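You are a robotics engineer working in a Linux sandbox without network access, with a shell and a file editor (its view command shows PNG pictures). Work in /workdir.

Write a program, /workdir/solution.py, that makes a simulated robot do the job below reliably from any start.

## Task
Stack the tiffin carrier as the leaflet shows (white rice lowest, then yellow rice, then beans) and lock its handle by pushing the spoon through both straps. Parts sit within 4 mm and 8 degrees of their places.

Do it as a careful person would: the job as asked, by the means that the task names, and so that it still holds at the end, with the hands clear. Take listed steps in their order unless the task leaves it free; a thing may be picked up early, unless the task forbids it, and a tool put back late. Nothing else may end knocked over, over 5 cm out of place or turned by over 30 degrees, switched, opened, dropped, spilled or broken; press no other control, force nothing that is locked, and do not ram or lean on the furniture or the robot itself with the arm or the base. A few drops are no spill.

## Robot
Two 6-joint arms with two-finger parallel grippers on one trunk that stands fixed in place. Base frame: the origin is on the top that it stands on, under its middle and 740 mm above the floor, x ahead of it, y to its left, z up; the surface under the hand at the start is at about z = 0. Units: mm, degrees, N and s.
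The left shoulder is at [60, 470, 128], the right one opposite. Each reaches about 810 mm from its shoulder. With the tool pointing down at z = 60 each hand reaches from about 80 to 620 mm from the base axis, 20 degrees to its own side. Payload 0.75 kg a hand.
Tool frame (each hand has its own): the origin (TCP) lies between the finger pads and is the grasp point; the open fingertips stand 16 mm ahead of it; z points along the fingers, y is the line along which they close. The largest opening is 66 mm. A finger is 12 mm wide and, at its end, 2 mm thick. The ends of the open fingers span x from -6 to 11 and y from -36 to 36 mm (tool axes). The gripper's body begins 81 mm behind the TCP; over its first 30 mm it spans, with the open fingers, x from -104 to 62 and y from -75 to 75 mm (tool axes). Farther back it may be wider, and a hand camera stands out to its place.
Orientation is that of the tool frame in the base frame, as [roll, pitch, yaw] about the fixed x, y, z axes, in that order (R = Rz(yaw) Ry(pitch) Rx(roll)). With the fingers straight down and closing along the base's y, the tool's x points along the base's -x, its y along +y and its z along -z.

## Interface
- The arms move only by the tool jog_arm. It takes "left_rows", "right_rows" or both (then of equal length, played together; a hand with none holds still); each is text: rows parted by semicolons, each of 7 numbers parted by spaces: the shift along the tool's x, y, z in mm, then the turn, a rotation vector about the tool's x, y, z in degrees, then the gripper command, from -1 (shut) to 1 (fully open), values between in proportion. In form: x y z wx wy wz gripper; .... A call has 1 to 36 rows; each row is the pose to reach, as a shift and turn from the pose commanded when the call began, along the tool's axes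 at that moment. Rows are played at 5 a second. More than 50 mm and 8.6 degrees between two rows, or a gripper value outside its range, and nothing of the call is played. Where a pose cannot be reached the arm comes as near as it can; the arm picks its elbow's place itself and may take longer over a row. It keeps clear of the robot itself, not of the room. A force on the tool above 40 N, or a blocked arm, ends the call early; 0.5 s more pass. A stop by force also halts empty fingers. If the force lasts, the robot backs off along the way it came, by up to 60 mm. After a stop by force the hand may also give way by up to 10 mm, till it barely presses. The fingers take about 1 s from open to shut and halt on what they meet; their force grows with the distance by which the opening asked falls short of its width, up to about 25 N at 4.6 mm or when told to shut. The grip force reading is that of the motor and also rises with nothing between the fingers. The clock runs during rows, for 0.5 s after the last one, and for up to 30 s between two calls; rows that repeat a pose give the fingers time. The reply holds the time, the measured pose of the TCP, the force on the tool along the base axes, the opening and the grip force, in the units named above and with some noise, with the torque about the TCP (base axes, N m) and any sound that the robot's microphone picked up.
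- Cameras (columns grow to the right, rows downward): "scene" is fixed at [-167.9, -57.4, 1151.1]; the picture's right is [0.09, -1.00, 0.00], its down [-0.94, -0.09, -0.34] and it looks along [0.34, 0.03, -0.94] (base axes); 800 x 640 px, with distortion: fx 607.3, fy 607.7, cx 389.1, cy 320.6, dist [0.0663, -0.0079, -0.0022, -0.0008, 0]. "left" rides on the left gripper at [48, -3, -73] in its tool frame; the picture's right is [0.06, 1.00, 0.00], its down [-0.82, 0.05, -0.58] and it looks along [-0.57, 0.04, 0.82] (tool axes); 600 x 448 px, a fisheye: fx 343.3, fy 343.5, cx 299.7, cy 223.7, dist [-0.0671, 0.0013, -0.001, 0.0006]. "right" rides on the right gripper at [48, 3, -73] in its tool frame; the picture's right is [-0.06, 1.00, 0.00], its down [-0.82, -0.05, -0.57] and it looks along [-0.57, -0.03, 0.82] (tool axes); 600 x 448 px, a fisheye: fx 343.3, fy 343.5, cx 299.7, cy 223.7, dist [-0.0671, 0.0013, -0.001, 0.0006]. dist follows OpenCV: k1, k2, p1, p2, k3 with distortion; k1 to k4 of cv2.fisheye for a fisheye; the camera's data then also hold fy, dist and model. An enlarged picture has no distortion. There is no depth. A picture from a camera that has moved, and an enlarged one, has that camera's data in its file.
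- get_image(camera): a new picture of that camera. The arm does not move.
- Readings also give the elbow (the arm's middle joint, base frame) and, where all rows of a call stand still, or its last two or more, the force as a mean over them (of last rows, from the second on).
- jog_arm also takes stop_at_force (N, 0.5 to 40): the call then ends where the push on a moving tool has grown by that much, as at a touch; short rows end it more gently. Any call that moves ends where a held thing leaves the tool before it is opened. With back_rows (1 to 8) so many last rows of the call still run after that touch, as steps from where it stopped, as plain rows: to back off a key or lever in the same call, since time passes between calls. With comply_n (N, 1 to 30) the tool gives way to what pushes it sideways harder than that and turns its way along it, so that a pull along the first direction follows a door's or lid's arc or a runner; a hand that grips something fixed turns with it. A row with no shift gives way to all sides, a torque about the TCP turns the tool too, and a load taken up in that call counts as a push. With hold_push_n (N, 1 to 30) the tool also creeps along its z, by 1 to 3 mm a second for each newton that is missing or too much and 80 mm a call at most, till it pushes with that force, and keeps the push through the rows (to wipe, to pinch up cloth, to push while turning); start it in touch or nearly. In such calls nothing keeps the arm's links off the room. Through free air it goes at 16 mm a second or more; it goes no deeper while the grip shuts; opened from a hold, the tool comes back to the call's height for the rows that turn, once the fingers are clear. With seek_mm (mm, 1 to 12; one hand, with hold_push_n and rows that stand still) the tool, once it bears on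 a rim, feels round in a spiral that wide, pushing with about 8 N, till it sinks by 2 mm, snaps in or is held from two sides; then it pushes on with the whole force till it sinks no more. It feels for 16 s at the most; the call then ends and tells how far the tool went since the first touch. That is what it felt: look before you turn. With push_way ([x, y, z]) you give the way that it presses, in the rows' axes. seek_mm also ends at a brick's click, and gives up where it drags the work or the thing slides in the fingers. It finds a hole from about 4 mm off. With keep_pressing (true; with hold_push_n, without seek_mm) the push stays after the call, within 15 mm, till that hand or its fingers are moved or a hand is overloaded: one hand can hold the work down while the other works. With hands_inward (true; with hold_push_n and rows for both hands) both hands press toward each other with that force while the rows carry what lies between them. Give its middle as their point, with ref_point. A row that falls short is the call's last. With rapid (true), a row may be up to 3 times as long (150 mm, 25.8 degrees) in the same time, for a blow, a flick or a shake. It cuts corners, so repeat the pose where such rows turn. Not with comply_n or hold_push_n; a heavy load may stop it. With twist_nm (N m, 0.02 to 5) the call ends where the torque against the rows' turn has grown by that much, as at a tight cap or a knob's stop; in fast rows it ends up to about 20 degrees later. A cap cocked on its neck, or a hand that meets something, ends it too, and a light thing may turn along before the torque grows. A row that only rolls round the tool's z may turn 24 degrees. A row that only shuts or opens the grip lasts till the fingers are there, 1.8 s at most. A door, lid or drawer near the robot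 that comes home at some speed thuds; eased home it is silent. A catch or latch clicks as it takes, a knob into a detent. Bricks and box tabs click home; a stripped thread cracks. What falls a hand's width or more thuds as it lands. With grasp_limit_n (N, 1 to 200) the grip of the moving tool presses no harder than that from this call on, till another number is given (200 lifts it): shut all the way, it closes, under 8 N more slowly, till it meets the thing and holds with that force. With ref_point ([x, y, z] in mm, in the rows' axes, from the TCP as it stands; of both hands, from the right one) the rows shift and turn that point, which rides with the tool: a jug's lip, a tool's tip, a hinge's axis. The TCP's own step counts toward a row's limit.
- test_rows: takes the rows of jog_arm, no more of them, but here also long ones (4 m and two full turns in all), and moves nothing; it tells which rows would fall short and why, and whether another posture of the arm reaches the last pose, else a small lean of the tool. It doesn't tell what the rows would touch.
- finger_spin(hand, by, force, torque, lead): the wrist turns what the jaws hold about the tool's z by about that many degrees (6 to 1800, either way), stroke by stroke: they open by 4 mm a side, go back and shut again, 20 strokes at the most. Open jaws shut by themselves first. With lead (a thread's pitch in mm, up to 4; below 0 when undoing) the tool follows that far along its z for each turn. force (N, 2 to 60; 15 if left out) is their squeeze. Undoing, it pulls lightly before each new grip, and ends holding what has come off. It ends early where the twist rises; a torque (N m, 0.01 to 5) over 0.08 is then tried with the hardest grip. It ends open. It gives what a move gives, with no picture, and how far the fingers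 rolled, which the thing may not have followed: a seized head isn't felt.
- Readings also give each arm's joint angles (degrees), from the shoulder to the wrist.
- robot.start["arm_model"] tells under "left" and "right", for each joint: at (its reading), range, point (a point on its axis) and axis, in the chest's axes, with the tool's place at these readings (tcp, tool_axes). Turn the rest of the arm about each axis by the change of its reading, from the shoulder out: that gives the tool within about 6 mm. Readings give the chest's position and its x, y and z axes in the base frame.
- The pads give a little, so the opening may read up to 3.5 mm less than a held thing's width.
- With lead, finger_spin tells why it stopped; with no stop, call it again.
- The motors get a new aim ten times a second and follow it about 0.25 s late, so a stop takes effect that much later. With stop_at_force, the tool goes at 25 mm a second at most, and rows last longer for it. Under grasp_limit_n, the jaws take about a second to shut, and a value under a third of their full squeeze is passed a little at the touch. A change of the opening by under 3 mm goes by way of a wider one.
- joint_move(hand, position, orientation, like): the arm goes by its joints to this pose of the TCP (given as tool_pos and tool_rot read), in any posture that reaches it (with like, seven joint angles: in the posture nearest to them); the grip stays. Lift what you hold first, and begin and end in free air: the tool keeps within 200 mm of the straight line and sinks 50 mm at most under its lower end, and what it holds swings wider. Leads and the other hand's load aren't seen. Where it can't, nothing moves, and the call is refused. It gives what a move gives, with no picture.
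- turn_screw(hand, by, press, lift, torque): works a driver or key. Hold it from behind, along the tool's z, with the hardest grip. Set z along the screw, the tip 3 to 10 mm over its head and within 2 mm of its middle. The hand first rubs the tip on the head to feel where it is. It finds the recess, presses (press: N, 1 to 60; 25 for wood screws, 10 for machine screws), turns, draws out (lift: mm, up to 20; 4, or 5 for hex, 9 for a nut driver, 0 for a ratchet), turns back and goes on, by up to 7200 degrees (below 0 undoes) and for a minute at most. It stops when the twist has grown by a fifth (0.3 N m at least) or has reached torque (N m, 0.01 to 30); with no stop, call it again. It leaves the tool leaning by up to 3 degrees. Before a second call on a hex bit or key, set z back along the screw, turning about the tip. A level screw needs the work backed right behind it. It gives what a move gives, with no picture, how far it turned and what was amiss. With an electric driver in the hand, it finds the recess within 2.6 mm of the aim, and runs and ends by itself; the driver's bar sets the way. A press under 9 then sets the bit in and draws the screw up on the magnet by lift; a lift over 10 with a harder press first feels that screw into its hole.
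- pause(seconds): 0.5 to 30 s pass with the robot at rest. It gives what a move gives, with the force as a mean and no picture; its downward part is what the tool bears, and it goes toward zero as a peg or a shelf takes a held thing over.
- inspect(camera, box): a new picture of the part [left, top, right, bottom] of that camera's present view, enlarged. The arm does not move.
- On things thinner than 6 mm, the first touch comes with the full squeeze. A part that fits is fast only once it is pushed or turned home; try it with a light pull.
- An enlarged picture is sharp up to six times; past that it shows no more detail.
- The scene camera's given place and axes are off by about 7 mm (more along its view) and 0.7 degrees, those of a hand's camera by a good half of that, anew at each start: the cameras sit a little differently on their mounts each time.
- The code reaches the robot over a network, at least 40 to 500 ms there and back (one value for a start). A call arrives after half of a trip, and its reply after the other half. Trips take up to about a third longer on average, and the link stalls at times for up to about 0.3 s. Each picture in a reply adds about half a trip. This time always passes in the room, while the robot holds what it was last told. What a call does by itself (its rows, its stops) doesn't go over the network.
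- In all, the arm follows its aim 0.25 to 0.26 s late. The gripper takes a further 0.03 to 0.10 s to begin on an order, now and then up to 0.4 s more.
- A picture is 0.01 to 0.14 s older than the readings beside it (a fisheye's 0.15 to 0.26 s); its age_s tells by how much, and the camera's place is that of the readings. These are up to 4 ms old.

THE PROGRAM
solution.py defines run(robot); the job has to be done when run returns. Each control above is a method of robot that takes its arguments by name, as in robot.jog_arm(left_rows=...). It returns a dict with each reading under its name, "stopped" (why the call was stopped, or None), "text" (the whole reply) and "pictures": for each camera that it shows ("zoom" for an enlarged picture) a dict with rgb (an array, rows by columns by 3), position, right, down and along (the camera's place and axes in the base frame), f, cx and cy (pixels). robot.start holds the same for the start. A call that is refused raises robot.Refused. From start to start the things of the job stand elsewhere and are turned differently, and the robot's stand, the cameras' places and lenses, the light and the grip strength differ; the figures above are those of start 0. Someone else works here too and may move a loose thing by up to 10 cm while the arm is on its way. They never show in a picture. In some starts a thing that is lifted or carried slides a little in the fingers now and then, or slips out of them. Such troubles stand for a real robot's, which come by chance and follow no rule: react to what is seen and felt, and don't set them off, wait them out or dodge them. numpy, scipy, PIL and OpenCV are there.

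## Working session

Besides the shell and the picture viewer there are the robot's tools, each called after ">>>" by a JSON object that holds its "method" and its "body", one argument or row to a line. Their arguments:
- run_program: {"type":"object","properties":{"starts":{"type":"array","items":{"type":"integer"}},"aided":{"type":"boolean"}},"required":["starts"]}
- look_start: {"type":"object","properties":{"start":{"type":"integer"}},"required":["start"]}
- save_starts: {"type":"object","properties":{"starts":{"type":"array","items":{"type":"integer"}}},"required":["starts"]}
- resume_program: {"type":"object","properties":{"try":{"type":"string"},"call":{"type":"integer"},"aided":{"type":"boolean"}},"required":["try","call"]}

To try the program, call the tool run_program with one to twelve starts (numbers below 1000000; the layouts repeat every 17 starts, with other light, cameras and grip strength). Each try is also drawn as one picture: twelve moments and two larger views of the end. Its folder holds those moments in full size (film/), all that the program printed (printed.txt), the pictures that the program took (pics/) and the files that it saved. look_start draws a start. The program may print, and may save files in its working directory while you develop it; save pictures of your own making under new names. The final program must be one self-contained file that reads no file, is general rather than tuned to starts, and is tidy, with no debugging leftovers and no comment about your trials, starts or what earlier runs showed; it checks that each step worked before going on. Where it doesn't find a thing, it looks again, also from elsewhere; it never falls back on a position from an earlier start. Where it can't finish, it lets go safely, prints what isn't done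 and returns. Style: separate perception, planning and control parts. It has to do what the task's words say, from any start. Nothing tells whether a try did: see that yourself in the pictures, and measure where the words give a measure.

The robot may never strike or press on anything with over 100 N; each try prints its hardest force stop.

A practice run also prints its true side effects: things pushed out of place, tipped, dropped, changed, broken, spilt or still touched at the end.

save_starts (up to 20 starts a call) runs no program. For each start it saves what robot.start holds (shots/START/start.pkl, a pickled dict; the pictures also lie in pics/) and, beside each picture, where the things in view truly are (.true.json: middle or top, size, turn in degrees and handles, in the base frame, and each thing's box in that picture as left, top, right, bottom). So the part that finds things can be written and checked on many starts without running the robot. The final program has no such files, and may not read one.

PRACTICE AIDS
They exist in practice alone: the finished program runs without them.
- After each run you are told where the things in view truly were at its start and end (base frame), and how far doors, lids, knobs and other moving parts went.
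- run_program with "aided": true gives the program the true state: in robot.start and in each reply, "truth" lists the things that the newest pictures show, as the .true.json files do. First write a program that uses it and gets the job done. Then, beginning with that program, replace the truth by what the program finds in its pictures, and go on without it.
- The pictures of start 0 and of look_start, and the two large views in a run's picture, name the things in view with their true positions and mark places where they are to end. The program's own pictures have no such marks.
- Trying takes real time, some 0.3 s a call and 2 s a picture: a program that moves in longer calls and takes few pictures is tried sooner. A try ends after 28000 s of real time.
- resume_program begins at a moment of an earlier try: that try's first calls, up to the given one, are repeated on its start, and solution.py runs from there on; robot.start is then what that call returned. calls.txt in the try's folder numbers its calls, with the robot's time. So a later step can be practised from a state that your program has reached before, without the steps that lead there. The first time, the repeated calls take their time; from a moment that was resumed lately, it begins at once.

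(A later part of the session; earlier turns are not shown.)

```bash
cd /workdir && wc -l src/*.py && cat build.sh && cat src/00_head.py src/10_geom.py src/20_things.py
```

```text
    38 src/00_head.py
   192 src/10_geom.py
   211 src/20_things.py
    61 src/25_kin.py
   205 src/30_fit.py
   253 src/40_room.py
   207 src/50_find.py
   319 src/60_plan.py
   130 src/70_arm.py
    88 src/75_bench.py
   525 src/80_job.py
  2229 total
#!/bin/sh
cd /workdir; cat src/*.py > solution.py; [ "$1" = final ] || cat dev/suffix.py >> solution.py; [ "$1" != faults ] || cat dev/faults.py >> solution.py; python3 -c "exec(open('solution.py').read())"; wc -l solution.py
"""Stack a tiffin carrier and lock its handle with the spoon.

Parts of the program:
  geometry    poses, twists and the shapes of the things
  perception  pictures, edge fitting and a filter that keeps the room's state
  planning    arm kinematics, clearances, grasps and viewpoints
  control     arm motion, picking, threading and the job itself

Lengths are in mm, angles in degrees unless a name says otherwise.
"""
import contextlib
import copy
import functools
import itertools

import cv2
import numpy as np
from scipy.sparse.csgraph import dijkstra
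from scipy.spatial import ConvexHull
from scipy.spatial.transform import Rotation

X, Y, Z = np.eye(3)
HANDS = ("left", "right")
FAR = 45.0


class Trouble(Exception):
    """A step did not work out."""


class NoWay(Trouble):
    """An arm cannot get to where it should."""


class Lost(Trouble):
    """A thing is nowhere to be seen."""


# ----------------------------------------------------------------------------
# Geometry
# ----------------------------------------------------------------------------

def pose(rotation=None, position=(0, 0, 0)):
    T = np.eye(4)
    if rotation is not None:
        T[:3, :3] = rotation
    T[:3, 3] = position
    return T


def shift(x, y, z):
    return pose(None, (x, y, z))


def turn(axis, degrees):
    x, y, z = axis
    K = np.array([[0, -z, y], [z, 0, -x], [-y, x, 0]])
    a = np.radians(degrees)
    return pose(np.eye(3) + np.sin(a) * K + (1 - np.cos(a)) * K @ K)


def standing(x, y, yaw, z=0.0):
    return shift(x, y, z) @ turn(Z, yaw)


def inverse(T):
    return pose(T[:3, :3].T, -T[:3, :3].T @ T[:3, 3])


def apply(T, points):
    return np.asarray(points, float) @ T[:3, :3].T + T[:3, 3]


def from_step(step):
    """Pose of a step: a shift followed by a rotation vector in degrees."""
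    return pose(Rotation.from_rotvec(step[3:], degrees=True).as_matrix(), step[:3])


def to_step(T):
    return np.r_[T[:3, 3], Rotation.from_matrix(T[:3, :3]).as_rotvec(degrees=True)]


def carry_step(T):
    """Matrix that takes a small step in frame T to the same step in T's parent."""
    R = T[:3, :3]
    A = np.zeros((6, 6))
    A[:3, :3] = A[3:, 3:] = R
    A[:3, 3:] = np.cross(T[:3, 3], R.T).T * np.radians(1)
    return A


def unit(v):
    v = np.asarray(v, float)
    return v / (np.linalg.norm(v, axis=-1, keepdims=True) + 1e-12)


def norm(v):
    return float(np.linalg.norm(v))


def heading(v):
    return float(np.degrees(np.arctan2(v[1], v[0])))


def wrap(angle, period=360.0):
    return (angle + period / 2) % period - period / 2


def tilt_of(T):
    return float(np.degrees(np.arccos(np.clip(T[2, 2], -1, 1))))


def box_corners(x, y, z):
    return np.array(list(itertools.product(x, y, z)), float)


def ring(radius, z, count=24):
    a = np.arange(count) * 2 * np.pi / count
    return np.c_[radius * np.cos(a), radius * np.sin(a), np.full(count, float(z))]


class Shape:
    """A rigid body as visible edges and as convex solids that hide and collide."""

    def __init__(self):
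        self.points = np.zeros((0, 3))
        self.tangents = np.zeros((0, 3))
        self.rods = []
        self.solids = []
        self.skin = np.zeros((0, 3))
        self.low, self.high = np.full(3, np.inf), np.full(3, -np.inf)

    def _add(self, points, tangents):
        self.points = np.r_[self.points, points]
        self.tangents = np.r_[self.tangents, np.broadcast_to(unit(tangents), points.shape)]

    def path(self, corners, closed=False, spacing=3.0):
        corners = np.asarray(corners, float)
        ends = np.roll(corners, -1, 0) if closed else corners[1:]
        for a, b in zip(corners, ends):
            length = norm(b - a)
            count = int(max(length / spacing, min(length / 1.3, 6)) + 0.5) or 1
            self._add(a + np.outer((np.arange(count) + 0.5) / count, b - a), b - a)

    def oval(self, radius, z, x=0.0, width=None, spacing=3.0):
        width = width or radius
        count = int(max(np.pi * (radius + width) / spacing, 32))
        a = np.arange(count) * 2 * np.pi / count
        self._add(np.c_[x + radius * np.cos(a), width * np.sin(a), np.full(count, float(z))],
                  np.c_[-radius * np.sin(a), width * np.cos(a), np.zeros(count)])

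    def cut(self, outline, depth):
        """Edges of a flat outline drawn out along `depth`."""
        outline = np.asarray(outline, float)
        self.path(outline, closed=True)
        self.path(outline + depth, closed=True)
        for corner in outline:
            self.path([corner, corner + depth])

    def solid(self, corners):
        hull = ConvexHull(np.asarray(corners, float))
        planes = hull.equations
        self.solids.append(planes[np.unique(planes.round(3), axis=0, return_index=True)[1]])
        skin = [self.skin]
        for face in hull.points[hull.simplices]:
            for a, b in zip(face, np.roll(face, 1, 0)):
                skin.append(np.linspace(a, b, int(norm(b - a) / 12) + 2))
        skin = np.concatenate(skin)
        self.skin = skin[np.unique((skin / 6).round(), axis=0, return_index=True)[1]]
        self.low, self.high = np.minimum(self.low, hull.min_bound), np.maximum(self.high, hull.max_bound)

    def block(self, x, y, z):
        self.solid(box_corners(x, y, z))

    def rod(self, a, b, radius):
        """A cylinder: its outline depends on where it is seen from."""
        a, b = np.array(a, float), np.array(b, float)
        self.rods.append((a, b, radius))
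        along = unit(b - a)
        side = unit(np.cross(along, X if abs(along[0]) < 0.9 else Y))
        section = ring(radius, 0, 24 if radius > 5 else 6) @ np.array([side, np.cross(along, side), along])
        self.solid(np.r_[a + section, b + section])

    def edges(self, eye):
        """Edge points and their directions, for an eye in the shape's frame."""
        points, tangents = [self.points], [self.tangents]
        for a, b, radius in self.rods:
            along = unit(b - a)
            away = eye - a - along * ((eye - a) @ along)
            cosine = radius / norm(away)
            if cosine < 0.98:
                count = int(norm(b - a) / 2.5) + 1
                spine = a + np.outer((np.arange(count) + 0.5) / count, b - a) + radius * cosine * unit(away)
                side = radius * np.sqrt(1 - cosine ** 2) * np.cross(along, unit(away))
                points += [spine + side, spine - side]
                tangents.append(np.tile(along, (2 * count, 1)))
        return np.concatenate(points), np.concatenate(tangents)

    def hides(self, eye, points, margin):
        """Which sight lines pass through a solid grown by `margin`."""
        hidden = np.zeros(len(points), bool)
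        for planes in self.solids:
            at_eye = planes[:, :3] @ eye + planes[:, 3] - margin
            rate = (points - eye) @ planes[:, :3].T
            rate[np.abs(rate) < 1e-9] = 1e-9
            crossing = -at_eye / rate
            enter = np.where(rate < 0, crossing, 0).max(1, initial=0)
            leave = np.where(rate > 0, crossing, 1).min(1, initial=1)
            hidden |= enter < leave
        return hidden

    def gap(self, points):
        """About how far the nearest of the points is from the solids, up to FAR."""
        points = points[((points > self.low - FAR) & (points < self.high + FAR)).all(1)]
        if not len(points):
            return FAR
        return min([FAR] + [(points @ p[:, :3].T + p[:, 3]).max(1).min() for p in self.solids])


def clearance(bodies, others):
    """Least distance, up to FAR, between two lists of (shape, pose)."""
    least = FAR
    for (a, A), (b, B) in itertools.product(bodies, others):
        between = inverse(A) @ B
        apart = norm(apply(between, b.low + b.high) + between[:3, 3] - a.low - a.high) / 2
        if apart < (norm(a.high - a.low) + norm(b.high - b.low)) / 2 + least:
            least = min(least, a.gap(apply(between, b.skin)), b.gap(apply(inverse(between), a.skin)))
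    return least


# ----------------------------------------------------------------------------
# Geometry: the things and the robot
# ----------------------------------------------------------------------------

STRAP_TOP = 185.0
STRAP_IN, STRAP_OUT = 55.0, 57.5
HOLE_LOW, HOLE_HIGH = 168.0, 174.0
LOOP_DROP = 16.9      # underside of a tier's loops, below its rim
PLATE_END = 66.0
ROLLER_Z = 50.3
SPOON_TIP, SPOON_STEM, SPOON_BOWL = -99.5, 41.0, 79.0
BOWL_WIDTHS = (24, 31)
SPOON_HOME = 13.0     # the spoon's middle, from the carrier's axis toward its bowl
SPOON_WAIT = 79.0     # its tip, from that axis, before it goes in
SPOON_REST = 23.5     # how far it is from home when the fingers on its stem come to the carrier
FINGERTIP = np.array([2.5, 0.0, 16.0])
EMPTY = 0.7           # jaws that shut further than this hold nothing


def frame_shape():
    s = Shape()
    s.oval(57.7, 0)
    s.oval(57.7, 3)
    s.solid(np.r_[ring(57.7, 0), ring(57.7, 3)])
    half = [(9, 3), (9, 177), (5, STRAP_TOP)]
    outline = half + [(-y, z) for y, z in half[::-1]]
    hole = [(5.6, HOLE_LOW), (5.6, HOLE_HIGH), (-5.6, HOLE_HIGH), (-5.6, HOLE_LOW)]
    for k in (1, -1):
        x = (k * STRAP_IN, k * STRAP_OUT)
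        for cut in (outline, hole):
            s.cut([(x[0], y, z) for y, z in cut], (x[1] - x[0]) * X)
        s.block(x, (-9, 9), (0, HOLE_LOW))
        s.block(x, (5.6, 9), (HOLE_LOW - 1, 177))
        s.block(x, (-9, -5.6), (HOLE_LOW - 1, 177))
        s.solid(np.r_[box_corners(x, (-9, 9), (HOLE_HIGH, 177)), box_corners(x, (-5, 5), (STRAP_TOP,))])
    return s


def tier_shape(height):
    s = Shape()
    s.oval(52, height)
    s.oval(50.3, height)
    s.oval(51.9, 4)
    s.rod((0, 0, 4), (0, 0, height), 51.9)
    s.solid(np.r_[ring(49, 0), ring(49, 4)])
    z = (height - LOOP_DROP, height - 8.1)
    for k in (1, -1):
        for x, y in ((62, 12.7), (59.7, 10.4)):
            root = np.sqrt(52 ** 2 - y ** 2)
            for level in z:
                s.path([(k * root, y, level), (k * x, y, level), (k * x, -y, level), (k * root, -y, level)])
            for side in (y, -y):
                s.path([(k * x, side, z[0]), (k * x, side, z[1])])
        s.block((k * 59.7, k * 62), (-12.7, 12.7), z)
        for m in (1, -1):
            s.block((k * 49, k * 62), (m * 10.4, m * 12.7), z)
    return s


def lid_shape():
    s = Shape()
    for radius, z in ((53, 4.4), (53, 6.3), (11.8, 15.1), (11.8, 24)):
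        s.oval(radius, z)
    s.rod((0, 0, 15.1), (0, 0, 24), 11.8)
    s.solid(np.r_[ring(53, 4.4), ring(53, 6.3), ring(12, 12)])
    return s


def handle_shape():
    s = Shape()
    s.cut([(PLATE_END, 17, 0), (PLATE_END, -17, 0), (-PLATE_END, -17, 0), (-PLATE_END, 17, 0)], 3 * Z)
    s.block((-53.5, 53.5), (-17, 17), (0, 3))
    s.rod((-30, 0, ROLLER_Z), (30, 0, ROLLER_Z), 7.7)
    for k in (1, -1):
        s.cut([(k * 53.5, 10.2, 0), (k * 59, 10.2, 0), (k * 59, -10.2, 0), (k * 53.5, -10.2, 0)], 3 * Z)
        s.block((k * 59, k * PLATE_END), (-17, 17), (0, 3))
        for m in (1, -1):
            s.block((k * 50, k * PLATE_END), (m * 10.2, m * 17), (0, 3))
            s.rod((k * 44, m * 14, 3), (k * 44, m * 14, 30.2), 1.6)
            s.rod((k * 44, m * 14, 30.2), (k * 39.6, m * 1.8, ROLLER_Z), 1.6)
    return s


def spoon_shape():
    s = Shape()
    half = [(58, 4), (SPOON_TIP + 8.5, 4), (SPOON_TIP, 1.7)]
    top = np.array([(x, y, 0) for x, y in half + [(x, -y) for x, y in half[::-1]]], float)
    s.path(top)
    s.path(top - 2 * Z)
    s.solid(np.r_[top, top - 2 * Z])
    s.oval(20.7, 0, x=SPOON_BOWL, width=14.25)
    s.solid(np.r_[ring(1, 0, 16) * (20.5, 14, 1), ring(1, -6, 8) * (6, 4, 1)] + SPOON_BOWL * X)
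    return s


def boxes(*spans):
    s = Shape()
    for span in spans:
        s.block(*span)
    return s


def leaflet_shape():
    s = Shape()
    s.solid(np.r_[box_corners((-210, 210), (-100, 100), (0,)), box_corners((-210, 210), (35, 100), (268,))])
    return s


def stand_shape():
    """The mast and the bases of both arms."""
    s = Shape()
    s.solid(np.r_[ring(54, 0, 12), ring(54, 95, 12)])
    s.block((-120, 35), (-45, 45), (95, 600))
    for y in (470, -470):
        for radius, top in ((108, 5), (70, 82), (52, 150)):
            s.solid(np.r_[ring(radius, 0, 12), ring(radius, top, 12)] + (60, y, 0))
    return s


@functools.lru_cache(maxsize=None)
def finger_shape(opening):
    s = Shape()
    for k in (1, -1):
        def at(*corners):
            return np.array([(x, k * (opening / 2 + 0.3 + y), z) for x, y, z in corners])

        s.path(at((-16.8, 4, -24), (-2.5, 0, 16), (7.6, 0, 16), (7.6, 1.5, 16), (13.9, 14.6, -14)), spacing=1.5)
        s.solid(at((-2.5, 0, 16), (7.6, 0, 16), (-2.5, 1.5, 16), (7.6, 1.5, 16),
                   (-16.8, 4, -24), (16, 4, -24), (-14, 18, -24), (16, 18, -24)))
        s.solid(at(*box_corners((-16.8, 16), (4, 18), (-24,)), *box_corners((-25, 28), (5, 26), (-38, -52)),
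                   *box_corners((-19, 19), (5, 26), (-70,))))
    return s


FRAME = frame_shape()
BLOCK = boxes(((-55, 55), (-25, 25), (0, 12)), ((-51.5, -41.5), (-25, 25), (12, 24)),
              ((43.5, 53.5), (-25, 25), (12, 24)))
LEAFLET = leaflet_shape()
PALM = boxes(((-20, 22), (-76, 76), (-98, -67)), ((-32, 32), (-45, 45), (-112, -81)),
             ((-104, -30), (-23, 23), (-137, -95)), ((30, 63), (-16, 16), (-112, -70)),
             ((-34, 32), (-32, 32), (-225, -97)))
FOREARM = boxes(((0, 300), (-36, 36), (-36, 36)))
UPPER_ARM = boxes(((-30, 30), (-50, 50), (150, 260)), ((-30, 95), (-55, 55), (260, 335)))
STAND = stand_shape()


def grasp(point, yaw, lean=0.0, roll=0.0):
    """Tool pose with the fingertips at `point`: camera toward `yaw`, fingers leaning that way."""
    return (shift(*point) @ turn(Z, yaw) @ turn(X, roll) @ turn(Y, -lean)
            @ pose(np.diag([-1.0, 1.0, -1.0])) @ shift(*-FINGERTIP))


class Part:
    """One loose part: its shape, its height in the stack and the ways to hold it.

    `grips` are (cost, tool pose in the part's frame), and hold as well after any
    of the `turns`. `widths` bounds what the jaws meet and `opening` how wide they
    come to it. At the height `entry` the part begins to thread over the straps.
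    """

    def __init__(self, name, shape, seat, entry, widths, opening, grips, turns=(0, 180), rest=np.eye(4)):
        self.name, self.shape, self.seat, self.entry, self.rest = name, shape, seat, entry, rest
        self.widths, self.opening, self.grips, self.turns = widths, opening, grips, turns


def tier_part(name, height, seat):
    grips = []
    for angle, side, lean in itertools.product(range(30, 151, 6), (90, -90), range(-40, 41, 8)):
        point = apply(turn(Z, angle), (51.1, 0, height - 16 + abs(lean) / 16))
        grips.append(((lean / 25) ** 2 + ((angle - 90) / 60) ** 2, grasp(point, angle + side, lean)))
    return Part(name, tier_shape(height), seat, STRAP_TOP + LOOP_DROP - height, (EMPTY, 5), 22, grips)


def lid_part():
    grips = [((lean / 25) ** 2, grasp((0, 0, 16), 0, lean) @ shift(0, 0, 2.2)) for lean in range(0, 41, 8)]
    return Part("lid", lid_shape(), 140.6, STRAP_TOP - 4.4, (18.5, 26.5), 44, grips, turns=range(0, 360, 15))


def handle_tipped(angle):
    """The handle's pose when it is tipped over a long edge of its plate."""
    return turn(X, angle) @ shift(0, 17, -3 * (angle > 90))


def handle_part():
    """The grips from the side are for a handle that has toppled."""
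    grips = [((lean / 25) ** 2 + (roll / 20) ** 2, grasp((0, 0, ROLLER_Z), 0, lean, roll) @ shift(0, 0, 14))
             for lean in range(-32, 33, 8) for roll in range(-40, 41, 8)]
    grips += [((lean / 25) ** 2 + ((roll - 89) / 12) ** 2, grasp((0, 0, ROLLER_Z), 0, lean, side * roll) @ shift(0, 0, 5))
              for lean in range(-30, 31, 15) for roll in (81, 89, 97) for side in (1, -1)]
    return Part("handle", handle_shape(), HOLE_LOW - 3, STRAP_TOP, (10.5, 18.5), 38, grips)


def spoon_part():
    """On its block the spoon can be taken deeper than on the table, where the fingertips touch."""
    grips = [(((lean - yaw / 22) / 30) ** 2 + (yaw == 0) + cost,
              grasp((x, 0, -1), yaw, lean) @ shift(0, 0, depth - abs(lean) / 25))
             for x, depth, most, cost in ((SPOON_STEM, 9, 28, 0), (SPOON_STEM, 6, 40, 3), (SPOON_BOWL, 7, 40, 10))
             for yaw in (0, 180) for lean in range(-most, most + 1, 4)]
    return Part("spoon", spoon_shape(), HOLE_LOW + 2, None, (5, 9.5), 44, grips, (0,), shift(0, 0, 4.8) @ turn(Y, -1.6))


def by_bowl(grip):
    return apply(grip, FINGERTIP)[0] > (SPOON_STEM + SPOON_BOWL) / 2


TIERS = [tier_part("white rice", 58, 3), tier_part("yellow rice", 50, 57), tier_part("beans", 42, 103)]
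LID, HANDLE, SPOON = lid_part(), handle_part(), spoon_part()
PARTS = TIERS + [LID, HANDLE, SPOON]
SHAPES = {"frame": FRAME, "block": BLOCK, "leaflet": LEAFLET, **{part.name: part.shape for part in PARTS}}
```

```bash
cd /workdir && cat src/50_find.py
```

```text
# ----------------------------------------------------------------------------
# Perception: finding things
# ----------------------------------------------------------------------------

TABLE, YELLOW, GREEN, WOOD, PLAIN, DARK, UNKNOWN = range(7)
CELL = 5.0
GRID = np.stack(np.meshgrid(np.arange(-100, 800, CELL), np.arange(-720, 721, CELL), indexing="ij"), -1)
ON_TABLE = variance(40, 40, 0.3, 0.15, 0.15, 30)
ON_BLOCK = shift(0, 0, 26)
LOOP_TURNS = range(0, 180, 12)


class View:
    """A wide picture sorted into colours, which are judged against the table's."""

    def __init__(self, eyes, hand):
        rgb = eyes.wide(hand).rgb
        self.hand, self.lens, self.q = hand, eyes.lens[hand], eyes.room.q[hand]
        r, g, b = np.log(cv2.GaussianBlur(rgb, (0, 0), 1.2).astype(np.float32) + 12).transpose(2, 0, 1)
        blue, green, light = b - r, g - (r + b) / 2, (r + g + b) / 3
        table = blue > min(0.15, np.percentile(blue, 90))
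        blue, light = blue - np.median(blue[table]), light - np.median(light[table])
        self.colours = np.select([(green > 0.15) & (blue < -1.15), green > 0.15, blue < -0.85, blue > -0.22, light > -0.65],
                                 [YELLOW, GREEN, WOOD, TABLE, PLAIN], DARK).astype(np.uint8)

    def at(self, points):
        """The colours seen at points in the camera's frame."""
        pixels = self.lens.project(points)
        column, row = np.moveaxis(np.clip(pixels + 0.5, 0, self.lens.size - 1).astype(int), -1, 0)
        in_view = self.lens.shows(pixels) & (np.linalg.norm(points, axis=-1) < 800)
        return np.where(in_view, self.colours[row, column], UNKNOWN)

    def layer(self, room, z):
        """The colours seen over the cells of the grid at a height."""
        camera = tool_pose(self.hand, self.q + room.offset[self.hand]) @ room.mount[self.hand]
        return self.at(apply(inverse(camera), np.dstack([GRID, np.full(GRID.shape[:2], z)])))


class Marks:
    """Groups of points on and round a standing thing, with the colour that each should show.

    `rest` is the thing's pose over the spot that it stands on, and `spread` how
    unsure that spot is. `yaws` are the turns in which the colours are tried, and
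    `turns` those that only its edges tell. What is dark may be a finger that
    hides the thing, unless the thing is dark itself.
    """

    def __init__(self, name, groups, yaws=(0,), turns=(0,), rest=np.eye(4), spread=ON_TABLE):
        self.name, self.groups, self.yaws, self.turns, self.rest, self.spread = name, groups, yaws, turns, rest, spread
        self.middle = groups[0][0].mean(0)
        self.blind = UNKNOWN if groups[0][1] == DARK else DARK

    def on_carrier(self, height):
        """The frame, as it looks with this thing uppermost in it."""
        groups = [(points + height * Z, colour) for points, colour in self.groups]
        return Marks("frame", groups, self.yaws, LOOP_TURNS if len(self.yaws) == 1 else (0,))

    def matches(self, room, views, least):
        """The (score, spot) of the places that show these colours. Table in one view is table."""
        pad, (rows, columns) = 60, GRID.shape[:2]
        tallies = {}
        for points, colour in self.groups:
            for z in set(points[:, 2]):
                layer = np.min([view.layer(room, z) for view in views], 0)
                tally = np.array([np.isin(layer, colour), layer < self.blind], np.int16)
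                tallies[z, colour] = np.pad(tally, ((0, 0), (pad, pad), (pad, pad)))
        scores = np.ones((len(self.yaws), rows, columns), np.float32)
        for score, yaw in zip(scores, self.yaws):
            for points, colour in self.groups:
                cells = (apply(turn(Z, yaw), points)[:, :2] / CELL).round().astype(int) + pad
                hits, known = sum(tallies[z, colour][:, i:i + rows, j:j + columns]
                                  for (i, j), z in zip(cells, points[:, 2]))
                score *= hits / np.maximum(known, 0.8 * len(points))
            score[:] = cv2.GaussianBlur(score, (0, 0), 0.6)
        best = scores.max(0)
        peaks = np.argwhere((best > least) & (best == cv2.dilate(best, np.ones((25, 25)))))
        return [(best[i, j], standing(*GRID[i, j], self.yaws[scores[:, i, j].argmax()])) for i, j in peaks]


def disc_marks(name, colour, inner, outer, z, turns=LOOP_TURNS):
    inside = np.r_[ring(inner, z, 16), ring(inner / 2, z, 8)]
    return Marks(name, [(inside, colour), (ring(outer, z, 24), TABLE)], turns=turns)


def spoon_marks(rest, beside, ground=TABLE, spread=ON_TABLE):
    z = round(rest[2, 3])
    stem = box_corners(np.arange(-85, 60, 12), (0,), (z,))
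    bowl = ring(1, 0, 8) * (12, 7, 0) + (SPOON_BOWL, 0, z)
    around = np.r_[box_corners((-90, -78), (-12, 12), (z,)), box_corners((80, 95), (-23, 23), (z,)),
                   box_corners((-110, 110), (0,), (z,))]
    groups = [(np.r_[stem, bowl], PLAIN), (around, ground), beside]
    return Marks("spoon", groups, range(0, 360, 4), rest=rest, spread=spread)


MARKS = [
    disc_marks("frame", PLAIN, 49, 66, 3),
    disc_marks("white rice", PLAIN, 44, 61, 58),
    disc_marks("yellow rice", YELLOW, 32, 64, 48),
    disc_marks("beans", GREEN, 32, 64, 40),
    disc_marks("lid", PLAIN, 45, 61, 6, turns=(0,)),
    Marks("handle", [(box_corners(np.linspace(-60, 60, 9), (-11, 0, 11), (3,)), PLAIN),
                     (np.r_[box_corners(np.linspace(-66, 66, 7), (-25, 25), (3,)),
                            box_corners((-75, 75), (-12, 0, 12), (3,))], TABLE)], range(0, 180, 6)),
    spoon_marks(ON_BLOCK, (box_corners(np.linspace(-30, 45, 6), (-17, 17), (14,)), WOOD)),
    spoon_marks(SPOON.rest, (box_corners(np.linspace(-60, 45, 8), (-14, 14), (5,)), TABLE)),
]
FALLEN_MARKS = [
    Marks("handle", [(box_corners(np.linspace(-24, 24, 5), (-49, -46), (8,)), DARK),
                     (np.r_[box_corners((-25, 0, 25), (-66, -72, -30), (8,)),
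                            box_corners((-58, 58), (-56, -48, -40), (8,))], TABLE)], range(0, 360, 8), rest=handle_tipped(101)),
    spoon_marks(shift(0, 0, 16), (box_corners(np.linspace(-60, 45, 8), (-15, 15), (16,)), (TABLE, WOOD)), (TABLE, WOOD),
                variance(40, 40, 8, 5, 8, 30)),
]
LEAFLET_MARKS = Marks("leaflet", [(box_corners(np.linspace(-202, 202, 9), (-89, -40), (0,)), PLAIN),
                                  (box_corners(np.linspace(-200, 200, 11), (-106,), (0,)), TABLE),
                                  (box_corners((-221, 221), (-90, -75, -60), (0,)), TABLE)], range(-120, -59, 2))


class Finder:
    """Spots things by their colours in a wide picture and makes sure of them by their edges."""

    LIKELY, SURE, SAME_SIGHT = 0.68, 0.55, 0.11
    SPOTTED = np.diag([1 / 6 ** 2, 1 / 6 ** 2, 0, 0, 0, 1 / 5 ** 2])

    def __init__(self, room, eyes):
        self.room, self.eyes = room, eyes
        self.views = []

    def _marks(self, names):
        stacked = [marks.on_carrier(self.room.poses[marks.name][2, 3]) for marks in MARKS[:-2]
                   if marks.name in self.room.stack()]
        return [marks for marks in (stacked[-1:] or MARKS[:1]) + MARKS[1:] if marks.name in names]

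    def _sight(self, hand, marks, spot):
        return unit(apply(inverse(self.room.camera(hand)) @ spot, marks.middle))

    def scan(self, hand, wanted):
        """Look for the wanted things in a hand's present view, and strike out those that are found."""
        room, view = self.room, View(self.eyes, hand)
        if "leaflet" in wanted:
            self.views.append(view)
        self._spot(view, wanted, self._marks(wanted))
        self._spot(view, wanted, [marks for marks in FALLEN_MARKS if marks.name in room.poses])
        self._take_bearing(hand, set(room.poses) - set(room.holder) - wanted - {"block", "leaflet"})

    def _spot(self, view, wanted, catalogue):
        room, hand, tried = self.room, view.hand, []
        while wanted and len(tried) < 8:
            known = self._marks(set(room.poses) - set(room.holder) - wanted)
            taken = tried + [self._sight(hand, marks, room.pose(marks.name) @ inverse(marks.rest)) for marks in known]
            spotted = [(score, self._sight(hand, marks, spot), marks, spot) for marks in catalogue if marks.name in wanted
                       for score, spot in marks.matches(room, [view], self.LIKELY)]
            spotted = [s for s in spotted if all(norm(s[1] - sight) > self.SAME_SIGHT for sight in taken)]
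            if not spotted:
                break
            _, aim, best, _ = max(spotted, key=lambda s: s[0])
            tried.append(aim)
            guesses = [(marks.name, spot @ turn(Z, a) @ marks.rest) for _, sight, marks, spot in spotted
                       for a in marks.turns if norm(sight - aim) < self.SAME_SIGHT]
            wanted.discard(self.identify(hand, guesses, level(best.rest, best.spread), level(best.rest, self.SPOTTED)))

    def _take_bearing(self, hand, names):
        """Look again at the known thing in plain view whose place is least sure, which trues the arm."""
        room, doubts = self.room, {}
        for name in sorted(names):
            middle = apply(inverse(room.camera(hand)), room.pose(name)[:3, 3])
            if norm(middle) < 560 and abs(unit(middle)[0]) < (0.2 if middle[1] > -0.2 * middle[2] else 0.45) \
                    and abs(unit(middle)[1]) < 0.45:
                doubts[name] = np.trace(room.spread(hand, name)[:3, :3])
        if doubts and max(doubts.values()) > 5 ** 2:
            name = max(doubts, key=doubts.get)
            self.eyes.look(hand, [name], margin=40, jolts={name: MOVED})

    def identify(self, hand, guesses, spread, sighted=0):
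        """Tell by the edges which of the (name, pose) is there, if any, and enter it in the room.

        `sighted` is what is known beyond the spread about its pose in this very view, as an inverse covariance.
        """
        picture = self.eyes.zoom(hand, np.concatenate([apply(T, SHAPES[name].skin) for name, T in guesses]), 12)
        best = (self.SURE, None)
        for name, T in guesses if picture else []:
            trial = copy.deepcopy(self.room)
            trial.put(name, T, spread)
            fit = trial.fit(hand, name, picture, np.linalg.inv(np.linalg.inv(trial.spread(hand, name)) + sighted))
            if fit.quality > best[0] and fit.count > 0.3 * len(SHAPES[name].points):
                best = (fit.quality, name, T, fit)
        if best[1]:
            _, name, T, fit = best
            self.room.put(name, T, spread)
            self.room.update(hand, name, fit)
            if name == "spoon" and np.isclose(T[2, 3], ON_BLOCK[2, 3]):
                self.room.put("block", self.room.pose(name) @ inverse(ON_BLOCK) @ shift(7, 0, 0), 0)
        return best[1]

    def beans_show(self, hand):
        """Whether a hand's camera sees green in the beans' tier."""
        room = self.room
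        view = View(self.eyes, hand)
        points = apply(room.pose("beans"), np.r_[ring(30, 40), ring(15, 40)])
        return (view.at(apply(inverse(room.camera(hand)), points)) == GREEN).mean() > 0.25

    def place_leaflet(self):
        """Enter the leaflet, which is only in the way, where all views so far show it. Tell whether that is sure."""
        score, T = max(LEAFLET_MARKS.matches(self.room, self.views, 0.4), key=lambda match: match[0], default=(0, None))
        if score:
            self.room.put("leaflet", T, 0)
        return score > self.LIKELY
```

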